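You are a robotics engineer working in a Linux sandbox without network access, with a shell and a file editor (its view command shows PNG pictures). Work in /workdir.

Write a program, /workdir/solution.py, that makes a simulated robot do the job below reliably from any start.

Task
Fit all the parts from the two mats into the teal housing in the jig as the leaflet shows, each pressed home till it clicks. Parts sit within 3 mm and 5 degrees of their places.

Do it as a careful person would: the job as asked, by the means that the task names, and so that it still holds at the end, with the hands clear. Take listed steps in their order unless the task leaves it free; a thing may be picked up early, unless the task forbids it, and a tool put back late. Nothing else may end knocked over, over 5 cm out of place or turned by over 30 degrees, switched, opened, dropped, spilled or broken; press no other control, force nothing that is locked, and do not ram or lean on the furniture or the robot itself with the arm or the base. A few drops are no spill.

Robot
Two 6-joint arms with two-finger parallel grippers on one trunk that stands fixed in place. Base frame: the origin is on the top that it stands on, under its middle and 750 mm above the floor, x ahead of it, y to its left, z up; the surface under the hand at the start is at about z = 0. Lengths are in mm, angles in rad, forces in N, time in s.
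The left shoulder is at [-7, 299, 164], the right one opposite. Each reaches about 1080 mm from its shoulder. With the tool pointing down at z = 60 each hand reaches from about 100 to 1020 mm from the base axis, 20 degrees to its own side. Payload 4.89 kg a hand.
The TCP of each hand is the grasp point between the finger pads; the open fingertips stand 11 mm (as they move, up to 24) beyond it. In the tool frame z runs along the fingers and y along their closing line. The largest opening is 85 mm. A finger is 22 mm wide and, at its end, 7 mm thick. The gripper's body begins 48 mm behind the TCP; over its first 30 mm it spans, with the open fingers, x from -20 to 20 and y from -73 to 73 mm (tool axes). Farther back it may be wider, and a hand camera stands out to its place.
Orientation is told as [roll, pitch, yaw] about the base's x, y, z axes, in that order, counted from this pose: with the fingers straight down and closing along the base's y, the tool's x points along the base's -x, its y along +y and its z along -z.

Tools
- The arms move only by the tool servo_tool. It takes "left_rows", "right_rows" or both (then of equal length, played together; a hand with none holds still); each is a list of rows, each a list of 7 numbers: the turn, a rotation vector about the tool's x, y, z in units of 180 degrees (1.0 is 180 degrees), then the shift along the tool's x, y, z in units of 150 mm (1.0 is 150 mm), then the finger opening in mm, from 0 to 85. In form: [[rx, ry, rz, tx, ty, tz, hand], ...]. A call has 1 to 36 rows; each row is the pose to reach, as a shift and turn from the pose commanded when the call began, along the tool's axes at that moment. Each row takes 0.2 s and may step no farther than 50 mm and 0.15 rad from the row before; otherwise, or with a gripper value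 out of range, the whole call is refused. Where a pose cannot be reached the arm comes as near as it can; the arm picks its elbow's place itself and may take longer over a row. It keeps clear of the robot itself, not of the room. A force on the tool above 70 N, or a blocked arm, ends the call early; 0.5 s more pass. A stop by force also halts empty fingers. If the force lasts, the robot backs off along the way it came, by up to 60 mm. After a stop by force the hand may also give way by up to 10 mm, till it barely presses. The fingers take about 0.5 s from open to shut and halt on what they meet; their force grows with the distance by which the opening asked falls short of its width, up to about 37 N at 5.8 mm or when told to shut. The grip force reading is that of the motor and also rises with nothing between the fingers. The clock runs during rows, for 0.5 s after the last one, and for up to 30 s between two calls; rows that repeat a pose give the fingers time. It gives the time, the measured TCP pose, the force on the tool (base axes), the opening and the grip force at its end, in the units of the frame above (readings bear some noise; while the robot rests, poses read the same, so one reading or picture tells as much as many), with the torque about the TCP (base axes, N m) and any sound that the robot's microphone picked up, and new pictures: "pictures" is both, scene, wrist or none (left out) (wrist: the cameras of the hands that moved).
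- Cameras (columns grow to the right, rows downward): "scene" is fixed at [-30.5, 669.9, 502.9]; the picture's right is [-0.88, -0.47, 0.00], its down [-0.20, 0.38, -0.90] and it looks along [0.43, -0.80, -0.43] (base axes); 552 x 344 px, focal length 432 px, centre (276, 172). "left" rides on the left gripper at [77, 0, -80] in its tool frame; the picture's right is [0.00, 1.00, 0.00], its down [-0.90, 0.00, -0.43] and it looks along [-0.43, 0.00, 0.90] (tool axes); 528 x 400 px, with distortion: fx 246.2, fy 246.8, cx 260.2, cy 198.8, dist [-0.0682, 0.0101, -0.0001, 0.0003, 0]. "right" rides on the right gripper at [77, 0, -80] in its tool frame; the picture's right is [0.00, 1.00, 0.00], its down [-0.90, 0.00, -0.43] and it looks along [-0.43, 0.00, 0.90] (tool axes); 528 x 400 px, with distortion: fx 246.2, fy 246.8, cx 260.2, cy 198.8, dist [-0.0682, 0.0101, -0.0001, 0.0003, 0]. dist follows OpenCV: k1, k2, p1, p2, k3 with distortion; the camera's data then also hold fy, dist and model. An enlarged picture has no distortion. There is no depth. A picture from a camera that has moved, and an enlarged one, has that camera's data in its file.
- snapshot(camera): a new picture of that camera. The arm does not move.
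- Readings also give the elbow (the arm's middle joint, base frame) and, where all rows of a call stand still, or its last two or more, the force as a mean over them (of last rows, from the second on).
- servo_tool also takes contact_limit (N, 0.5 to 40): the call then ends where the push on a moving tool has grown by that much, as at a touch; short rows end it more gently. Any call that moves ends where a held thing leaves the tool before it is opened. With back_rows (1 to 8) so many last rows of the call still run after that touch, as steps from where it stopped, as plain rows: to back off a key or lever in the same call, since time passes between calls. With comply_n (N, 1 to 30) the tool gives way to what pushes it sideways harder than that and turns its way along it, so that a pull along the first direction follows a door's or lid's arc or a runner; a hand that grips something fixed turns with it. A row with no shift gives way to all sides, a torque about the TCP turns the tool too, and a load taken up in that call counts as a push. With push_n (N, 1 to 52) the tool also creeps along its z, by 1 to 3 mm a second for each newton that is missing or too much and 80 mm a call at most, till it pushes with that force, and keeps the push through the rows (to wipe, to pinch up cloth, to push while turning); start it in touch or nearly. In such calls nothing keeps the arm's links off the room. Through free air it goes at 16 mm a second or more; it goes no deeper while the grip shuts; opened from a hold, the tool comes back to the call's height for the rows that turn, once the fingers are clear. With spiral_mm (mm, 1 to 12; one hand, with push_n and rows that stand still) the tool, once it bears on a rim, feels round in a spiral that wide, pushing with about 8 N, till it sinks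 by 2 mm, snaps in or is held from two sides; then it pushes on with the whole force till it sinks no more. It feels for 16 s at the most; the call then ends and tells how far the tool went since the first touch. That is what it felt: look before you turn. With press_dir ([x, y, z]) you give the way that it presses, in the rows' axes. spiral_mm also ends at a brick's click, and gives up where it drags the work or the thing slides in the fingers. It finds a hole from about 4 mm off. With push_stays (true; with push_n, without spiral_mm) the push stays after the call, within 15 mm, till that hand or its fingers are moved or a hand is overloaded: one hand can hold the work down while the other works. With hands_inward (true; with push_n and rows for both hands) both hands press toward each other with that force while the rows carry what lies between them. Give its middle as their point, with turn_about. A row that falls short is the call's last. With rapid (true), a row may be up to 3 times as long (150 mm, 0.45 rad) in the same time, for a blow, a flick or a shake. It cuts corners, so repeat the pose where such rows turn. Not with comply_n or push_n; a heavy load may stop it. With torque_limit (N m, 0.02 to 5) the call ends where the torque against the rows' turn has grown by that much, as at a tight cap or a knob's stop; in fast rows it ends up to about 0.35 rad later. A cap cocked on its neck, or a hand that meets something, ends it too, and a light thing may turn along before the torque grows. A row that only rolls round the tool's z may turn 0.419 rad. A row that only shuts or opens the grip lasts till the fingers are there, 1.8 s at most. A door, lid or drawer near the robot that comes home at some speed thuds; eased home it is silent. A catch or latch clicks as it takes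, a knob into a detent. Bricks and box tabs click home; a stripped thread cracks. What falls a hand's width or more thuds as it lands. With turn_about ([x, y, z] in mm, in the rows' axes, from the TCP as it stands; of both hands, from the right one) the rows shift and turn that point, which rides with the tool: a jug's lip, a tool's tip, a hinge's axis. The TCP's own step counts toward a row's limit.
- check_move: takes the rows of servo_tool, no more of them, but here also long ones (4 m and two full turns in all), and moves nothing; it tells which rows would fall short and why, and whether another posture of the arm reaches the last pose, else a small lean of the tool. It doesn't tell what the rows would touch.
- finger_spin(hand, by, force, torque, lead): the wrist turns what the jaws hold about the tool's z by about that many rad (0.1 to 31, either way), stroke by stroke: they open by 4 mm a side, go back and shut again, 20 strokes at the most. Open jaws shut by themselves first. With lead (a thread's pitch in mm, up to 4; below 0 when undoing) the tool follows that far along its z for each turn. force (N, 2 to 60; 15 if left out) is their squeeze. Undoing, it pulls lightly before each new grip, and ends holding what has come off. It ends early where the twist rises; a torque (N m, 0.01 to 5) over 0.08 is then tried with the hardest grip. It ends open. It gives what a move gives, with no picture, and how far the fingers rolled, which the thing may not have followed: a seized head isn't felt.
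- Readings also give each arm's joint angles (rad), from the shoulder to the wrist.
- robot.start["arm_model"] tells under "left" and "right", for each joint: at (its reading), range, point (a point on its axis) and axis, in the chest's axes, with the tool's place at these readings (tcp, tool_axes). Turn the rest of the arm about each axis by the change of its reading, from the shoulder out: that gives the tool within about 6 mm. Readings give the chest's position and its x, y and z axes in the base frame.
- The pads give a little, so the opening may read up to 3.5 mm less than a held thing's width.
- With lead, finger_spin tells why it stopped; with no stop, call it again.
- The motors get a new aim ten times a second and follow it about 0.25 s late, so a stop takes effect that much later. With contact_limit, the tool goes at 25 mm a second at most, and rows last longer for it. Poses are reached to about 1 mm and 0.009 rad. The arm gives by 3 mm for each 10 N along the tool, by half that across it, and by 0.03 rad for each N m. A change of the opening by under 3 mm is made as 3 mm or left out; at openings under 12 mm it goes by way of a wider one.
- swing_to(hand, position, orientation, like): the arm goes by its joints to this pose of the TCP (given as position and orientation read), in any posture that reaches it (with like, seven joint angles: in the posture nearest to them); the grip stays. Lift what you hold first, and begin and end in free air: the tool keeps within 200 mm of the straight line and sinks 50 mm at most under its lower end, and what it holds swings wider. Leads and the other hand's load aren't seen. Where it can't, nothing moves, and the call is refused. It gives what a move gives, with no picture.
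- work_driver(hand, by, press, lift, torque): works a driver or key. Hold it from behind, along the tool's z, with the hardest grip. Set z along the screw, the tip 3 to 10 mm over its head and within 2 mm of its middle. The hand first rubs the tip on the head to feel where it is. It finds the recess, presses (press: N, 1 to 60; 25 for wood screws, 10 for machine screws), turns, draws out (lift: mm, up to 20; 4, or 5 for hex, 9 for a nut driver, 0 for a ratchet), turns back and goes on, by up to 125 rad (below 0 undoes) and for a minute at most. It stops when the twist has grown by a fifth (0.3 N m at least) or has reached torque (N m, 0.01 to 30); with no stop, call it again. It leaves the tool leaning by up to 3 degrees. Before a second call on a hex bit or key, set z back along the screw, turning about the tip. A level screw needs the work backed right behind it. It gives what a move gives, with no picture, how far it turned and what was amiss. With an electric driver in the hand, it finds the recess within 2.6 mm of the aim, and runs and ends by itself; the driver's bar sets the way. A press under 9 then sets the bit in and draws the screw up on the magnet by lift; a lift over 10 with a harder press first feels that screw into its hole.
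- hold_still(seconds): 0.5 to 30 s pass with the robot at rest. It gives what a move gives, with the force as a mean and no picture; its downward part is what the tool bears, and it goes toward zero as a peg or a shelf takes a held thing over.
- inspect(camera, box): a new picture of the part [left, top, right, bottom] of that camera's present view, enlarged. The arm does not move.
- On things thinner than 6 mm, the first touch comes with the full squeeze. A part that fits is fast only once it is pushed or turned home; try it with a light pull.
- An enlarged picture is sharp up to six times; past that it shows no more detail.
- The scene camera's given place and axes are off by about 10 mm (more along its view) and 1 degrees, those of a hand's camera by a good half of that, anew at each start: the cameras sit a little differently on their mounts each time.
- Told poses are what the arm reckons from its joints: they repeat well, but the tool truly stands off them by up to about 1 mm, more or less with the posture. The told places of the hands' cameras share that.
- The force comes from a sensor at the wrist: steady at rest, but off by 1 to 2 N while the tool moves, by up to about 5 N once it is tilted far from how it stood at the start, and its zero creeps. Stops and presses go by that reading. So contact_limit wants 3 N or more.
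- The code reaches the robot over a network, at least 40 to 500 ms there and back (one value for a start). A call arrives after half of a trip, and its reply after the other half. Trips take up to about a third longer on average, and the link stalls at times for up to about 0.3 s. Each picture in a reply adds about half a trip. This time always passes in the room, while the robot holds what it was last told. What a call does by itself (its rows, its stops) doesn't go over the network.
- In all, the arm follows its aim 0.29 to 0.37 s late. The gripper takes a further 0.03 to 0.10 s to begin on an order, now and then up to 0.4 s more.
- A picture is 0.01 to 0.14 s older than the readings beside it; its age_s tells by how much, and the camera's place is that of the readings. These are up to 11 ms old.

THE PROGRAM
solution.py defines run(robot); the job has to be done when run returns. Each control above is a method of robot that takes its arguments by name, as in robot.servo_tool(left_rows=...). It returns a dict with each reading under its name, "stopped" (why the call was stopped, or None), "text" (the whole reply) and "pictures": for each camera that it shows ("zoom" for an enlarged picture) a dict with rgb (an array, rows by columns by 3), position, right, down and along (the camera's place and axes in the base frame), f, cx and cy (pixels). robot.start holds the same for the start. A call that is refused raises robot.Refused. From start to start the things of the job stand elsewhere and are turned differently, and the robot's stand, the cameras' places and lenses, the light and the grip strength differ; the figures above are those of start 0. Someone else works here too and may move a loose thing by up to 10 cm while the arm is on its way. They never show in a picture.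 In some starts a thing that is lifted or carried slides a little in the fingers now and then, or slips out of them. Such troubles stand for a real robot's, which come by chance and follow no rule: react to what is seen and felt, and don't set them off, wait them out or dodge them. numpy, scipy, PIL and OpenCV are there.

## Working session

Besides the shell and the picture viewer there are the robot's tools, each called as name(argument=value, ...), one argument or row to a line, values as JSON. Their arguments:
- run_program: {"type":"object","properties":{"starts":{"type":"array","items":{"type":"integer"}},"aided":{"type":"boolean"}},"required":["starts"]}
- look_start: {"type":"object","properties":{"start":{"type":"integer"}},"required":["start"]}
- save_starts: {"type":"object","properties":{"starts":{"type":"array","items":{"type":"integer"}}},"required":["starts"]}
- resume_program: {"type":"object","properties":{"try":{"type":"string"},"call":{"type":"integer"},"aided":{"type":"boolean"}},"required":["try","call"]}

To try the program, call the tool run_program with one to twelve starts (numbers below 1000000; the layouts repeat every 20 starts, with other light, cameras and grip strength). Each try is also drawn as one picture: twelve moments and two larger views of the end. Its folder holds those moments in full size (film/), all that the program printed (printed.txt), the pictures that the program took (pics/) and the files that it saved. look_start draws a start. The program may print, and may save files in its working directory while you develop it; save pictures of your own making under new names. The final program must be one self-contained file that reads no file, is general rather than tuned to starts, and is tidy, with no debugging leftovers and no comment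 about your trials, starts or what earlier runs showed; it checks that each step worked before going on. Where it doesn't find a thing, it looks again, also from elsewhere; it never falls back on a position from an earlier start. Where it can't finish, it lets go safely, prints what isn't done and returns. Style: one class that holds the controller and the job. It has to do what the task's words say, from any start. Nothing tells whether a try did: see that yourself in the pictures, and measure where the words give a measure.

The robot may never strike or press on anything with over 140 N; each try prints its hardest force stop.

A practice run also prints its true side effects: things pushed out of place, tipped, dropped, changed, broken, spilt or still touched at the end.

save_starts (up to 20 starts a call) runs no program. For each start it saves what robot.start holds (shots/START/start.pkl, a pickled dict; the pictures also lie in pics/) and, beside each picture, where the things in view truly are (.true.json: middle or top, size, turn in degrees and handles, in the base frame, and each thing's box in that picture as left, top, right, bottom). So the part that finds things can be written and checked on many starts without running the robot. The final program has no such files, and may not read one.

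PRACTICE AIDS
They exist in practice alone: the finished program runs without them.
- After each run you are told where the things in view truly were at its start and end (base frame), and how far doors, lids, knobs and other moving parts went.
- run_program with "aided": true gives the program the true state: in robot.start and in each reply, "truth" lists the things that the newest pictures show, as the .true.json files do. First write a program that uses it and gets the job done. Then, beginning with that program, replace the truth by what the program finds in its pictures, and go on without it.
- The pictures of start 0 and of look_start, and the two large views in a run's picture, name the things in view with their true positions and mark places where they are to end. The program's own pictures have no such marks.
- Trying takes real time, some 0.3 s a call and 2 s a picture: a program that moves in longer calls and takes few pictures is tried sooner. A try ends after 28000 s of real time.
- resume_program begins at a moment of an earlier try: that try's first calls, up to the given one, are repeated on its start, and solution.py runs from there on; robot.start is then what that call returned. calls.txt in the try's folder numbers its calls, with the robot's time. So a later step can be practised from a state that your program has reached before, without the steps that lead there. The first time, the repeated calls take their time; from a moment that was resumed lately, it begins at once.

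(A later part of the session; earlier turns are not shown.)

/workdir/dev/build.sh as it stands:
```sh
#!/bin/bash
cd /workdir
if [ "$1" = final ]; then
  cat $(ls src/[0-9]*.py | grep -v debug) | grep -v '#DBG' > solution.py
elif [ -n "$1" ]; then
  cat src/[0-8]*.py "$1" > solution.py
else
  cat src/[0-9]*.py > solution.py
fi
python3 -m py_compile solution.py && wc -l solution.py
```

run_program(
  starts=[1,4,5,7,8,12,13,14,15,16,17,18],
)

```text
start 1: the program ran to its end; ended at 685 s after 254 calls; force stops 0; side effects: none; picture: runs/053_start1/film.png
truly, at the start (base frame, mm): main camera middle [416.0, 91.0, 15.0], turned -92.0 degrees; wide-angle camera middle [418.0, 145.0, 14.0], turned -92.0 degrees; earpiece speaker middle [419.0, 197.0, 14.0], turned -92.0 degrees; selfie camera middle [421.0, 245.0, 14.0], turned -92.0 degrees; headphone socket middle [343.0, 249.0, 14.0], turned -92.0 degrees; mainboard middle [416.0, -244.0, 13.0], turned -89.0 degrees; battery pack middle [328.0, 104.0, 14.0], turned -92.0 degrees; side key module middle [331.0, -279.0, 13.0], turned -89.0 degrees; aerial module middle [332.0, -327.0, 13.0], turned -89.0 degrees; buzzer motor middle [234.0, 153.0, 13.0], turned -92.0 degrees; loudspeaker middle [232.0, 97.0, 14.0], turned -92.0 degrees; charging board middle [226.0, -249.0, 14.0], turned -89.0 degrees; card reader middle [418.0, -312.0, 12.0], turned -89.0 degrees; shield can middle [419.0, -366.0, 12.0], turned -89.0 degrees; charging coil middle [341.0, 188.0, 12.0], turned -92.0 degrees; link board middle [320.0, -231.0, 12.0], turned -89.0 degrees
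truly, at the end (base frame, mm): main camera middle [416.0, 91.0, 15.0], turned -92.0 degrees; wide-angle camera middle [55.0, 8.0, 7.0], turned -51.0 degrees; earpiece speaker middle [419.0, 197.0, 14.0], turned -92.0 degrees; selfie camera middle [421.0, 245.0, 14.0], turned -92.0 degrees; headphone socket middle [343.0, 249.0, 14.0], turned -92.0 degrees; battery pack middle [328.0, 104.0, 14.0], turned -92.0 degrees; side key module middle [331.0, -279.0, 13.0], turned -89.0 degrees; buzzer motor middle [234.0, 153.0, 13.0], turned -92.0 degrees; loudspeaker middle [232.0, 97.0, 14.0], turned -92.0 degrees; charging board middle [226.0, -249.0, 14.0], turned -89.0 degrees; charging coil middle [341.0, 188.0, 12.0], turned -92.0 degrees; link board middle [320.0, -231.0, 12.0], turned -89.0 degrees; long cover plate middle [236.0, 231.0, 12.0], turned -92.0 degrees; teal housing middle [308.0, -70.0, 15.0], turned -90.0 degrees; parts mat middle [326.0, 166.0, 6.0], turned -92.0 degrees; scuffed housing middle [473.0, -70.0, 5.0], turned 3.0 degrees
A part slipped out of the fingers.

start 4: the program ran to its end; ended at 1487 s after 699 calls; force stops 0; side effects: none; picture: runs/053_start4/film.png
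truly, at the start (base frame, mm): main camera middle [395.0, 87.0, 15.0], turned -86.0 degrees; wide-angle camera middle [392.0, 141.0, 14.0], turned -86.0 degrees; earpiece speaker middle [389.0, 193.0, 14.0], turned -86.0 degrees; selfie camera middle [386.0, 241.0, 14.0], turned -86.0 degrees; headphone socket middle [308.0, 238.0, 14.0], turned -86.0 degrees; mainboard middle [402.0, -221.0, 13.0], turned -91.0 degrees; battery pack middle [307.0, 91.0, 14.0], turned -86.0 degrees; side key module middle [315.0, -251.0, 13.0], turned -91.0 degrees; aerial module middle [314.0, -299.0, 13.0], turned -91.0 degrees; buzzer motor middle [208.0, 131.0, 13.0], turned -86.0 degrees; loudspeaker middle [211.0, 76.0, 14.0], turned -86.0 degrees; charging board middle [212.0, -216.0, 14.0], turned -91.0 degrees; card reader middle [400.0, -289.0, 12.0], turned -91.0 degrees; shield can middle [399.0, -343.0, 12.0], turned -91.0 degrees; charging coil middle [311.0, 176.0, 12.0], turned -86.0 degrees; link board middle [307.0, -203.0, 12.0], turned -91.0 degrees
truly, at the end (base frame, mm): main camera middle [395.0, 87.0, 15.0], turned -86.0 degrees; wide-angle camera middle [354.0, -46.0, 15.0], turned -90.0 degrees; earpiece speaker middle [389.0, 193.0, 14.0], turned -86.0 degrees; selfie camera middle [386.0, 241.0, 14.0], turned -86.0 degrees; headphone socket middle [377.0, -99.0, 14.0], turned -90.0 degrees; mainboard middle [402.0, -221.0, 13.0], turned -91.0 degrees; battery pack middle [307.0, 91.0, 14.0], turned -86.0 degrees; side key module middle [319.0, -98.0, 13.0], turned -90.0 degrees; aerial module middle [314.0, -299.0, 13.0], turned -91.0 degrees; buzzer motor middle [208.0, 131.0, 13.0], turned -86.0 degrees; loudspeaker middle [211.0, 76.0, 14.0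], turned -86.0 degrees; charging board middle [212.0, -216.0, 14.0], turned -91.0 degrees; card reader middle [400.0, -289.0, 12.0], turned -91.0 degrees; charging coil middle [302.0, -63.0, 12.0], turned -90.0 degrees; link board middle [307.0, -203.0, 12.0], turned -91.0 degrees; short cover plate middle [216.0, -298.0, 12.0], turned -91.0 degrees

start 5: the program ran to its end; ended at 1490 s after 761 calls; force stops 0; side effects: none; picture: runs/053_start5/film.png
truly, at the start (base frame, mm): mainboard middle [420.0, -237.0, 13.0], turned -85.0 degrees; battery pack middle [270.0, 107.0, 14.0], turned -61.0 degrees; side key module middle [338.0, -277.0, 13.0], turned -85.0 degrees; aerial module middle [342.0, -325.0, 13.0], turned -85.0 degrees; loudspeaker middle [190.0, 52.0, 14.0], turned -61.0 degrees; charging board middle [231.0, -254.0, 14.0], turned -85.0 degrees; card reader middle [427.0, -305.0, 12.0], turned -85.0 degrees; shield can middle [431.0, -359.0, 12.0], turned -85.0 degrees; charging coil middle [237.0, 185.0, 12.0], turned -61.0 degrees; link board middle [323.0, -230.0, 12.0], turned -85.0 degrees; short cover plate middle [244.0, -335.0, 12.0], turned -85.0 degrees; long cover plate middle [125.0, 169.0, 12.0], turned -61.0 degrees; leaflet middle [614.0, -70.0, 133.0], turned -90.0 degrees; scuffed housing middle [473.0, -70.0, 5.0], turned 3.0 degrees; parts mat middle [335.0, -309.0, 6.0], turned -85.0 degrees; parts mat middle [328.0, -680.0, 6.0], turned -90.0 degrees
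truly, at the end (base frame, mm): earpiece speaker middle [380.0, -69.0, 14.0], turned -89.0 degrees; mainboard middle [420.0, -237.0, 13.0], turned -85.0 degrees; battery pack middle [270.0, 107.0, 14.0], turned -61.0 degrees; charging board middle [245.0, -84.0, 14.0], turned -90.0 degrees; card reader middle [355.0, -69.0, 13.0], turned -89.0 degrees; charging coil middle [237.0, 185.0, 12.0], turned -61.0 degrees; link board middle [323.0, -230.0, 12.0], turned -85.0 degrees; short cover plate middle [378.0, -80.0, 19.0], turned -91.0 degrees; long cover plate middle [125.0, 169.0, 12.0], turned -61.0 degrees; teal housing middle [308.0, -70.0, 15.0], turned -90.0 degrees; scuffed housing middle [473.0, -70.0, 5.0], turned 3.0 degrees; leaflet middle [614.0, -70.0, 133.0], turned -90.0 degrees; parts mat middle [335.0, -309.0, 6.0], turned -85.0 degrees; parts mat middle [236.0, 159.0, 6.0], turned -61.0 degrees

start 7: the program ran to its end; ended at 1253 s after 640 calls; force stops 0; side effects: none; picture: runs/053_start7/film.png
truly, at the start (base frame, mm): main camera middle [397.0, 161.0, 15.0], turned -93.0 degrees; wide-angle camera middle [401.0, 215.0, 14.0], turned -93.0 degrees; earpiece speaker middle [404.0, 267.0, 14.0], turned -93.0 degrees; selfie camera middle [407.0, 315.0, 14.0], turned -93.0 degrees; headphone socket middle [329.0, 322.0, 14.0], turned -93.0 degrees; mainboard middle [347.0, -153.0, 13.0], turned -99.0 degrees; battery pack middle [310.0, 177.0, 14.0], turned -93.0 degrees; side key module middle [257.0, -172.0, 13.0], turned -99.0 degrees; aerial module middle [250.0, -219.0, 13.0], turned -99.0 degrees; buzzer motor middle [217.0, 228.0, 13.0], turned -93.0 degrees; loudspeaker middle [214.0, 173.0,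 14.0], turned -93.0 degrees; charging board middle [159.0, -125.0, 14.0], turned -99.0 degrees; card reader middle [337.0, -220.0, 12.0], turned -99.0 degrees; shield can middle [329.0, -274.0, 12.0], turned -99.0 degrees; charging coil middle [325.0, 260.0, 12.0], turned -93.0 degrees; link board middle [254.0, -123.0, 12.0], turned -99.0 degrees
truly, at the end (base frame, mm): main camera middle [397.0, 161.0, 15.0], turned -93.0 degrees; wide-angle camera middle [354.0, 54.0, 15.0], turned -90.0 degrees; earpiece speaker middle [404.0, 267.0, 14.0], turned -93.0 degrees; selfie camera middle [407.0, 315.0, 14.0], turned -93.0 degrees; mainboard middle [347.0, -153.0, 13.0], turned -99.0 degrees; battery pack middle [310.0, 177.0, 14.0], turned -93.0 degrees; side key module middle [319.0, 3.0, 13.0], turned -90.0 degrees; aerial module middle [250.0, -219.0, 13.0], turned -99.0 degrees; buzzer motor middle [217.0, 228.0, 13.0], turned -93.0 degrees; loudspeaker middle [214.0, 173.0, 14.0], turned -93.0 degrees; charging board middle [159.0, -125.0, 14.0], turned -99.0 degrees; charging coil middle [302.0, 38.0, 12.0], turned -90.0 degrees; link board middle [254.0, -123.0, 12.0], turned -99.0 degrees; short cover plate middle [153.0, -207.0, 12.0], turned -99.0 degrees; long cover plate middle [222.0, 306.0, 12.0], turned -93.0 degrees; teal housing middle [308.0, 30.0, 15.0], turned -90.0 degrees

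start 8: the program ran to its end; ended at 694 s after 357 calls; force stops 0; side effects: none; picture: runs/053_start8/film.png
truly, at the start (base frame, mm): main camera middle [375.0, 175.0, 15.0], turned -96.0 degrees; wide-angle camera middle [381.0, 229.0, 14.0], turned -96.0 degrees; earpiece speaker middle [387.0, 280.0, 14.0], turned -96.0 degrees; selfie camera middle [392.0, 328.0, 14.0], turned -96.0 degrees; headphone socket middle [315.0, 339.0, 14.0], turned -96.0 degrees; mainboard middle [453.0, -142.0, 13.0], turned -87.0 degrees; battery pack middle [289.0, 195.0, 14.0], turned -96.0 degrees; side key module middle [369.0, -179.0, 13.0], turned -87.0 degrees; aerial module middle [372.0, -227.0, 13.0], turned -87.0 degrees; buzzer motor middle [198.0, 251.0, 13.0], turned -96.0 degrees; loudspeaker middle [192.0, 196.0, 14.0], turned -96.0 degrees; charging board middle [263.0, -153.0, 14.0], turned -87.0 degrees; card reader middle [457.0, -210.0, 12.0], turned -87.0 degrees; shield can middle [460.0, -264.0, 12.0], turned -87.0 degrees; charging coil middle [308.0, 277.0, 12.0], turned -96.0 degrees; link board middle [356.0, -132.0, 12.0], turned -87.0 degrees
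truly, at the end (base frame, mm): main camera middle [375.0, 54.0, 15.0], turned -90.0 degrees; wide-angle camera middle [381.0, 229.0, 14.0], turned -96.0 degrees; earpiece speaker middle [387.0, 280.0, 14.0], turned -96.0 degrees; selfie camera middle [392.0, 328.0, 14.0], turned -96.0 degrees; headphone socket middle [315.0, 339.0, 14.0], turned -96.0 degrees; battery pack middle [289.0, 195.0, 14.0], turned -96.0 degrees; side key module middle [369.0, -179.0, 13.0], turned -87.0 degrees; aerial module middle [372.0, -227.0, 13.0], turned -87.0 degrees; loudspeaker middle [192.0, 196.0, 14.0], turned -96.0 degrees; charging board middle [263.0, -153.0, 14.0], turned -87.0 degrees; charging coil middle [308.0, 277.0, 12.0], turned -96.0 degrees; link board middle [356.0, -132.0, 12.0], turned -87.0 degrees; short cover plate middle [274.0, -235.0, 12.0], turned -87.0 degrees; long cover plate middle [207.0, 329.0, 12.0], turned -96.0 degrees; teal housing middle [308.0, 30.0, 15.0], turned -90.0 degrees; scuffed housing middle [473.0, 30.0, 5.0], turned 3.0 degrees

start 12: the program ran to its end; ended at 1181 s after 941 calls; force stops 0; side effects: none; picture: runs/053_start12/film.png
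truly, at the start (base frame, mm): main camera middle [460.0, 100.0, 15.0], turned -82.0 degrees; wide-angle camera middle [452.0, 153.0, 14.0], turned -82.0 degrees; earpiece speaker middle [444.0, 205.0, 14.0], turned -82.0 degrees; selfie camera middle [438.0, 252.0, 14.0], turned -82.0 degrees; headphone socket middle [360.0, 243.0, 14.0], turned -82.0 degrees; mainboard middle [429.0, -213.0, 13.0], turned -77.0 degrees; battery pack middle [371.0, 97.0, 14.0], turned -82.0 degrees; side key module middle [353.0, -263.0, 13.0], turned -77.0 degrees; aerial module middle [363.0, -310.0, 13.0], turned -77.0 degrees; buzzer motor middle [269.0, 129.0, 13.0], turned -82.0 degrees; loudspeaker middle [277.0, 73.0, 14.0], turned -82.0 degrees; charging board middle [244.0, -255.0, 14.0], turned -77.0 degrees; card reader middle [444.0, -279.0, 12.0], turned -77.0 degrees; shield can middle [456.0, -332.0, 12.0], turned -77.0 degrees; charging coil middle [369.0, 182.0, 12.0], turned -82.0 degrees; link board middle [332.0, -219.0, 12.0], turned -77.0 degrees
truly, at the end (base frame, mm): main camera middle [460.0, 100.0, 15.0], turned -82.0 degrees; wide-angle camera middle [452.0, 153.0, 14.0], turned -82.0 degrees; earpiece speaker middle [162.0, 35.0, 3.0], turned 167.0 degrees; selfie camera middle [438.0, 252.0, 14.0], turned -82.0 degrees; mainboard middle [429.0, -213.0, 13.0], turned -77.0 degrees; battery pack middle [371.0, 97.0, 14.0], turned -82.0 degrees; side key module middle [353.0, -263.0, 13.0], turned -77.0 degrees; aerial module middle [363.0, -310.0, 13.0], turned -77.0 degrees; loudspeaker middle [277.0, 73.0, 14.0], turned -82.0 degrees; charging board middle [245.0, -85.0, 14.0], turned -89.0 degrees; card reader middle [444.0, -279.0, 12.0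], turned -77.0 degrees; shield can middle [456.0, -332.0, 12.0], turned -77.0 degrees; charging coil middle [369.0, 182.0, 12.0], turned -82.0 degrees; link board middle [332.0, -219.0, 12.0], turned -77.0 degrees; short cover plate middle [268.0, -334.0, 12.0], turned -77.0 degrees; parts mat middle [358.0, 158.0, 6.0], turned -82.0 degrees

start 13: the program ran to its end; ended at 1117 s after 681 calls; force stops 0; side effects: none; picture: runs/053_start13/film.png
truly, at the start (base frame, mm): main camera middle [423.0, 274.0, 15.0], turned -57.0 degrees; wide-angle camera middle [393.0, 319.0, 14.0], turned -57.0 degrees; earpiece speaker middle [365.0, 363.0, 14.0], turned -57.0 degrees; mainboard middle [358.0, -122.0, 13.0], turned -69.0 degrees; battery pack middle [344.0, 234.0, 14.0], turned -57.0 degrees; side key module middle [289.0, -183.0, 13.0], turned -69.0 degrees; aerial module middle [306.0, -227.0, 13.0], turned -69.0 degrees; buzzer motor middle [238.0, 220.0, 13.0], turned -57.0 degrees; loudspeaker middle [269.0, 173.0, 14.0], turned -57.0 degrees; charging board middle [180.0, -189.0, 14.0], turned -69.0 degrees; card reader middle [382.0, -186.0, 12.0], turned -69.0 degrees; shield can middle [401.0, -236.0, 12.0], turned -69.0 degrees; charging coil middle [306.0, 310.0, 12.0], turned -57.0 degrees; link board middle [262.0, -141.0, 12.0], turned -69.0 degrees; short cover plate middle [215.0, -264.0, 12.0], turned -69.0 degrees; long cover plate middle [196.0, 285.0, 12.0], turned -57.0 degrees
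truly, at the end (base frame, mm): main camera middle [423.0, 274.0, 15.0], turned -57.0 degrees; earpiece speaker middle [380.0, 31.0, 14.0], turned -90.0 degrees; mainboard middle [358.0, -122.0, 13.0], turned -69.0 degrees; battery pack middle [344.0, 234.0, 14.0], turned -57.0 degrees; side key module middle [289.0, -183.0, 13.0], turned -69.0 degrees; aerial module middle [306.0, -227.0, 13.0], turned -69.0 degrees; buzzer motor middle [238.0, 220.0, 13.0], turned -57.0 degrees; loudspeaker middle [239.0, 52.0, 14.0], turned -90.0 degrees; charging board middle [245.0, 15.0, 14.0], turned -90.0 degrees; card reader middle [355.0, 32.0, 13.0], turned -90.0 degrees; shield can middle [401.0, -236.0, 12.0], turned -69.0 degrees; charging coil middle [306.0, 310.0, 12.0], turned -57.0 degrees; link board middle [262.0, -141.0, 12.0], turned -69.0 degrees; short cover plate middle [378.0, 20.0, 19.0], turned -90.0 degrees; long cover plate middle [196.0, 285.0, 12.0], turned -57.0 degrees; teal housing middle [308.0, 30.0, 15.0], turned -90.0 degrees
A part slipped out of the fingers.

start 14: the program ran to its end; ended at 878 s after 463 calls; force stops 0; side effects: none; picture: runs/053_start14/film.png
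truly, at the start (base frame, mm): main camera middle [397.0, 174.0, 15.0], turned -102.0 degrees; selfie camera middle [429.0, 325.0, 14.0], turned -102.0 degrees; mainboard middle [429.0, -198.0, 13.0], turned -113.0 degrees; battery pack middle [313.0, 202.0, 14.0], turned -102.0 degrees; side key module middle [337.0, -193.0, 13.0], turned -113.0 degrees; aerial module middle [318.0, -237.0, 13.0], turned -113.0 degrees; loudspeaker middle [217.0, 212.0, 14.0], turned -102.0 degrees; charging board middle [255.0, -122.0, 14.0], turned -113.0 degrees; card reader middle [402.0, -260.0, 12.0], turned -113.0 degrees; shield can middle [381.0, -310.0, 12.0], turned -113.0 degrees; charging coil middle [340.0, 283.0, 12.0], turned -102.0 degrees; link board middle [347.0, -145.0, 12.0], turned -113.0 degrees; short cover plate middle [228.0, -200.0, 12.0], turned -113.0 degrees; long cover plate middle [245.0, 344.0, 12.0], turned -102.0 degrees; parts mat middle [319.0, -220.0, 6.0], turned -113.0 degrees; leaflet middle [614.0, 30.0, 133.0], turned -90.0 degrees
truly, at the end (base frame, mm): main camera middle [375.0, 54.0, 15.0], turned -90.0 degrees; selfie camera middle [429.0, 325.0, 14.0], turned -102.0 degrees; mainboard middle [429.0, -198.0, 13.0], turned -113.0 degrees; buzzer motor middle [255.0, 55.0, 14.0], turned -90.0 degrees; charging board middle [255.0, -122.0, 14.0], turned -113.0 degrees; card reader middle [402.0, -260.0, 12.0], turned -113.0 degrees; shield can middle [354.0, 14.0, 13.0], turned -88.0 degrees; link board middle [299.0, 3.0, 18.0], turned -91.0 degrees; long cover plate middle [245.0, 344.0, 12.0], turned -102.0 degrees; teal housing middle [308.0, 30.0, 15.0], turned -90.0 degrees; scuffed housing middle [473.0, 30.0, 5.0],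 turned 3.0 degrees; parts mat middle [319.0, -220.0, 6.0], turned -113.0 degrees; parts mat middle [322.0, 264.0, 6.0], turned -102.0 degrees; leaflet middle [614.0, 30.0, 133.0], turned -90.0 degrees

start 15: the program ran to its end; ended at 851 s after 443 calls; force stops 0; side effects: none; picture: runs/053_start15/film.png
truly, at the start (base frame, mm): main camera middle [294.0, 672.0, 15.0], turned -104.0 degrees; wide-angle camera middle [308.0, 724.0, 14.0], turned -104.0 degrees; earpiece speaker middle [321.0, 774.0, 14.0], turned -104.0 degrees; selfie camera middle [333.0, 821.0, 14.0], turned -104.0 degrees; headphone socket middle [258.0, 842.0, 14.0], turned -104.0 degrees; mainboard middle [342.0, 360.0, 13.0], turned -81.0 degrees; battery pack middle [211.0, 703.0, 14.0], turned -104.0 degrees; side key module middle [261.0, 315.0, 13.0], turned -81.0 degrees; aerial module middle [269.0, 268.0, 13.0], turned -81.0 degrees; buzzer motor middle [130.0, 772.0, 13.0], turned -104.0 degrees; loudspeaker middle [116.0, 718.0, 14.0], turned -104.0 degrees; card reader middle [352.0, 292.0, 12.0], turned -81.0 degrees; shield can middle [360.0, 239.0, 12.0], turned -81.0 degrees; charging coil middle [242.0, 782.0, 12.0], turned -104.0 degrees; link board middle [244.0, 361.0, 12.0], turned -81.0 degrees; short cover plate middle [172.0, 251.0, 12.0], turned -81.0 degrees
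truly, at the end (base frame, mm): main camera middle [294.0, 672.0, 15.0], turned -104.0 degrees; wide-angle camera middle [354.0, 554.0, 15.0], turned -91.0 degrees; earpiece speaker middle [321.0, 774.0, 14.0], turned -104.0 degrees; selfie camera middle [333.0, 821.0, 14.0], turned -104.0 degrees; headphone socket middle [377.0, 501.0, 14.0], turned -92.0 degrees; mainboard middle [342.0, 360.0, 13.0], turned -81.0 degrees; battery pack middle [211.0, 703.0, 14.0], turned -104.0 degrees; aerial module middle [269.0, 268.0, 13.0], turned -81.0 degrees; buzzer motor middle [130.0, 772.0, 13.0], turned -104.0 degrees; loudspeaker middle [116.0, 718.0, 14.0], turned -104.0 degrees; charging coil middle [302.0, 538.0, 12.0], turned -91.0 degrees; link board middle [244.0, 361.0, 12.0], turned -81.0 degrees; long cover plate middle [149.0, 847.0, 12.0], turned -104.0 degrees; teal housing middle [308.0, 530.0, 15.0], turned -90.0 degrees; scuffed housing middle [473.0, 530.0, 5.0], turned 3.0 degrees; parts mat middle [223.0, 764.0, 6.0], turned -104.0 degrees

start 16: the program ran to its end; ended at 1575 s after 726 calls; force stops 0; side effects: none; picture: runs/053_start16/film.png
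truly, at the start (base frame, mm): main camera middle [342.0, 151.0, 15.0], turned -101.0 degrees; wide-angle camera middle [352.0, 205.0, 14.0], turned -101.0 degrees; mainboard middle [447.0, -170.0, 13.0], turned -100.0 degrees; battery pack middle [258.0, 178.0, 14.0], turned -101.0 degrees; side key module middle [357.0, -186.0, 13.0], turned -100.0 degrees; aerial module middle [348.0, -233.0, 13.0], turned -100.0 degrees; loudspeaker middle [161.0, 186.0, 14.0], turned -101.0 degrees; charging board middle [261.0, -135.0, 14.0], turned -100.0 degrees; card reader middle [435.0, -237.0, 12.0], turned -100.0 degrees; shield can middle [425.0, -290.0, 12.0], turned -100.0 degrees; charging coil middle [283.0, 258.0, 12.0], turned -101.0 degrees; link board middle [356.0, -137.0, 12.0], turned -100.0 degrees; short cover plate middle [252.0, -217.0, 12.0], turned -100.0 degrees; long cover plate middle [186.0, 317.0, 12.0], turned -101.0 degrees; leaflet middle [614.0, 30.0, 133.0], turned -90.0 degrees; parts mat middle [345.0, -216.0, 6.0], turned -100.0 degrees
truly, at the end (base frame, mm): main camera middle [342.0, 151.0, 15.0], turned -101.0 degrees; wide-angle camera middle [352.0, 205.0, 14.0], turned -101.0 degrees; earpiece speaker middle [380.0, 31.0, 14.0], turned -90.0 degrees; mainboard middle [447.0, -170.0, 13.0], turned -100.0 degrees; battery pack middle [258.0, 178.0, 14.0], turned -101.0 degrees; side key module middle [357.0, -186.0, 13.0], turned -100.0 degrees; aerial module middle [348.0, -233.0, 13.0], turned -100.0 degrees; loudspeaker middle [239.0, 53.0, 14.0], turned -90.0 degrees; charging board middle [245.0, 16.0, 14.0], turned -90.0 degrees; card reader middle [353.0, 31.0, 13.0], turned -90.0 degrees; charging coil middle [283.0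, 258.0, 12.0], turned -101.0 degrees; link board middle [356.0, -137.0, 12.0], turned -100.0 degrees; short cover plate middle [378.0, 20.0, 19.0], turned -90.0 degrees; long cover plate middle [186.0, 317.0, 12.0], turned -101.0 degrees; teal housing middle [308.0, 30.0, 15.0], turned -90.0 degrees; scuffed housing middle [473.0, 30.0, 5.0], turned 3.0 degrees

start 17: the program ran to its end; ended at 986 s after 492 calls; force stops 0; side effects: none; picture: runs/053_start17/film.png
truly, at the start (base frame, mm): main camera middle [421.0, 119.0, 15.0], turned -85.0 degrees; wide-angle camera middle [416.0, 173.0, 14.0], turned -85.0 degrees; earpiece speaker middle [411.0, 225.0, 14.0], turned -85.0 degrees; selfie camera middle [407.0, 272.0, 14.0], turned -85.0 degrees; headphone socket middle [329.0, 267.0, 14.0], turned -85.0 degrees; mainboard middle [403.0, -232.0, 13.0], turned -84.0 degrees; battery pack middle [333.0, 121.0, 14.0], turned -85.0 degrees; side key module middle [321.0, -273.0, 13.0], turned -84.0 degrees; aerial module middle [326.0, -321.0, 13.0], turned -84.0 degrees; buzzer motor middle [233.0, 157.0, 13.0], turned -85.0 degrees; loudspeaker middle [238.0, 102.0, 14.0], turned -85.0 degrees; charging board middle [214.0, -252.0, 14.0], turned -84.0 degrees; card reader middle [410.0, -300.0, 12.0], turned -84.0 degrees; shield can middle [415.0, -354.0, 12.0], turned -84.0 degrees; charging coil middle [335.0, 205.0, 12.0], turned -85.0 degrees; link board middle [306.0, -226.0, 12.0], turned -84.0 degrees
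truly, at the end (base frame, mm): main camera middle [375.0, -46.0, 15.0], turned -90.0 degrees; wide-angle camera middle [416.0, 173.0, 14.0], turned -85.0 degrees; earpiece speaker middle [411.0, 225.0, 14.0], turned -85.0 degrees; selfie camera middle [407.0, 272.0, 14.0], turned -85.0 degrees; mainboard middle [403.0, -232.0, 13.0], turned -84.0 degrees; battery pack middle [333.0, 121.0, 14.0], turned -85.0 degrees; buzzer motor middle [255.0, -45.0, 14.0], turned -91.0 degrees; loudspeaker middle [238.0, 102.0, 14.0], turned -85.0 degrees; charging board middle [214.0, -252.0, 14.0], turned -84.0 degrees; card reader middle [410.0, -300.0, 12.0], turned -84.0 degrees; shield can middle [355.0, -86.0, 13.0], turned -91.0 degrees; charging coil middle [335.0, 205.0, 12.0], turned -85.0 degrees; link board middle [300.0, -97.0, 18.0], turned -90.0 degrees; short cover plate middle [228.0, -333.0, 12.0], turned -84.0 degrees; long cover plate middle [225.0, 235.0, 12.0], turned -85.0 degrees; teal housing middle [308.0, -70.0, 15.0], turned -90.0 degrees

start 18: the program ran to its end; ended at 1214 s after 616 calls; force stops 0; side effects: none; picture: runs/053_start18/film.png
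truly, at the start (base frame, mm): main camera middle [396.0, 124.0, 15.0], turned -92.0 degrees; wide-angle camera middle [398.0, 178.0, 14.0], turned -92.0 degrees; earpiece speaker middle [400.0, 230.0, 14.0], turned -92.0 degrees; selfie camera middle [402.0, 278.0, 14.0], turned -92.0 degrees; headphone socket middle [324.0, 283.0, 14.0], turned -92.0 degrees; mainboard middle [424.0, -185.0, 13.0], turned -85.0 degrees; battery pack middle [308.0, 137.0, 14.0], turned -92.0 degrees; side key module middle [341.0, -224.0, 13.0], turned -85.0 degrees; aerial module middle [345.0, -272.0, 13.0], turned -85.0 degrees; buzzer motor middle [214.0, 187.0, 13.0], turned -92.0 degrees; loudspeaker middle [212.0, 132.0, 14.0], turned -92.0 degrees; charging board middle [235.0, -201.0, 14.0], turned -85.0 degrees; card reader middle [429.0, -253.0, 12.0], turned -85.0 degrees; shield can middle [434.0, -307.0, 12.0], turned -85.0 degrees; charging coil middle [322.0, 221.0, 12.0], turned -92.0 degrees; link board middle [327.0, -177.0, 12.0], turned -85.0 degrees
truly, at the end (base frame, mm): main camera middle [396.0, 124.0, 15.0], turned -92.0 degrees; wide-angle camera middle [398.0, 178.0, 14.0], turned -92.0 degrees; earpiece speaker middle [380.0, -19.0, 14.0], turned -90.0 degrees; selfie camera middle [402.0, 278.0, 14.0], turned -92.0 degrees; mainboard middle [424.0, -185.0, 13.0], turned -85.0 degrees; battery pack middle [308.0, 137.0, 14.0], turned -92.0 degrees; side key module middle [341.0, -224.0, 13.0], turned -85.0 degrees; buzzer motor middle [214.0, 187.0, 13.0], turned -92.0 degrees; loudspeaker middle [239.0, 3.0, 14.0], turned -92.0 degrees; charging board middle [245.0, -34.0, 14.0], turned -91.0 degrees; card reader middle [354.0, -19.0, 13.0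], turned -89.0 degrees; charging coil middle [322.0, 221.0, 12.0], turned -92.0 degrees; link board middle [327.0, -177.0, 12.0], turned -85.0 degrees; short cover plate middle [118.0, -122.0, 10.0], turned -128.0 degrees; long cover plate middle [217.0, 265.0, 12.0], turned -92.0 degrees; teal housing middle [308.0, -20.0, 15.0], turned -90.0 degrees
```

```bash
cd /workdir; grep -h RESULT runs/053_*/log.txt | awk '{print $NF}' | sort | uniq -c; python3 dev/drops.py 053; grep -c nogrip runs/053_*/log.txt | tr '\n' ' '
```

```text
      4 False
     42 True
## uns/053_start1
  wide-angle camera  @153,-172c116 |P.30 L1#37 BACK A.00 z0.8 w14 b6.8 g14.0/26 AS31 |P.32 L1 BACK A.00 |P.30 L.68 L.73 L.50 |P.40 L1 BACK A.00 z0.5 w14 b6.4 g14.0/25 AS31 |P.31 L.91 SIDE A.87 z-6.3 w14 b6.0 g14.0/23 LEFT AS62 |P.22 |P |P |P |P |P |P |P |P |P |P |P |P
## ns/053_start12
  earpiece  @153,-172c251 |P.40 L1#54 BACK A.00 z0.6 w10 b5.2 g10.1/22 AS32 |P.43 L1 BACK A.00 z0.8 w18 b5.7 g18.1/17 AS32 |P.39 L1 BACK A.00 z0.3 w18 b-17.4 |P.38 L1 BACK A.00 z0.6 w18 b-18.6 |P.38 L1 BACK A.00 z0.5 w18 b-12.2 |P.38 L1 BACK A.00 z0.3 w18 b-15.7 |P.38 L1 BACK A.00 z0.9 w18 b5.2 g18.1/18 AS32 |P.41 L.91 SIDE A.91 z0.6 w18 b8.6 g18.1/21 AS32 |P.32 L.86 SIDE A.00 |P.48 L.95 SIDE A.86 z0.7 w18 b8.7 g18.1/20 AS32 |P.
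## ns/053_start13
## ns/053_start14
## ns/053_start15
## ns/053_start16
## ns/053_start17
## ns/053_start18
  short cover  @156,-162c582 |P.45 L.49#104 L.33 |P.54 L.37 L.49 L.49 L.49 |P |P |P |P |P |P |P |P |P |P |P
## uns/053_start4
## uns/053_start5
## uns/053_start7
## uns/053_start8
  shield can  @151,128c271 |P.47 L1#59 BACK A.00 z0.7 w20 b3.5 g20.0/15 AS32 |P.45 L1 BACK A.00 z-0.1 w12 b2.5 g12.0/17 AS31 |P.37 |P.55 L.57 L.48 L.45 L.57 |P |P |P |P |P |P |P |P |P |P |P
runs/053_start1/log.txt:0 runs/053_start12/log.txt:0 runs/053_start13/log.txt:0 runs/053_start14/log.txt:0 runs/053_start15/log.txt:0 runs/053_start16/log.txt:0 runs/053_start17/log.txt:0 runs/053_start18/log.txt:0 runs/053_start4/log.txt:0 runs/053_start5/log.txt:0 runs/053_start7/log.txt:0 runs/053_start8/log.txt:0 
```

```bash
cd /workdir; dev/build.sh final; awk 'length>100' solution.py; grep -nE 'dbg|DBG|pickle|open\(' solution.py; python3 -m pyflakes solution.py 2>&1 | head; cp solution.py dev/final_054.py; rm -rf dev/src_054; cp -r src dev/src_054
```

```text
1352 solution.py
python3.13: No module named pyflakes
```

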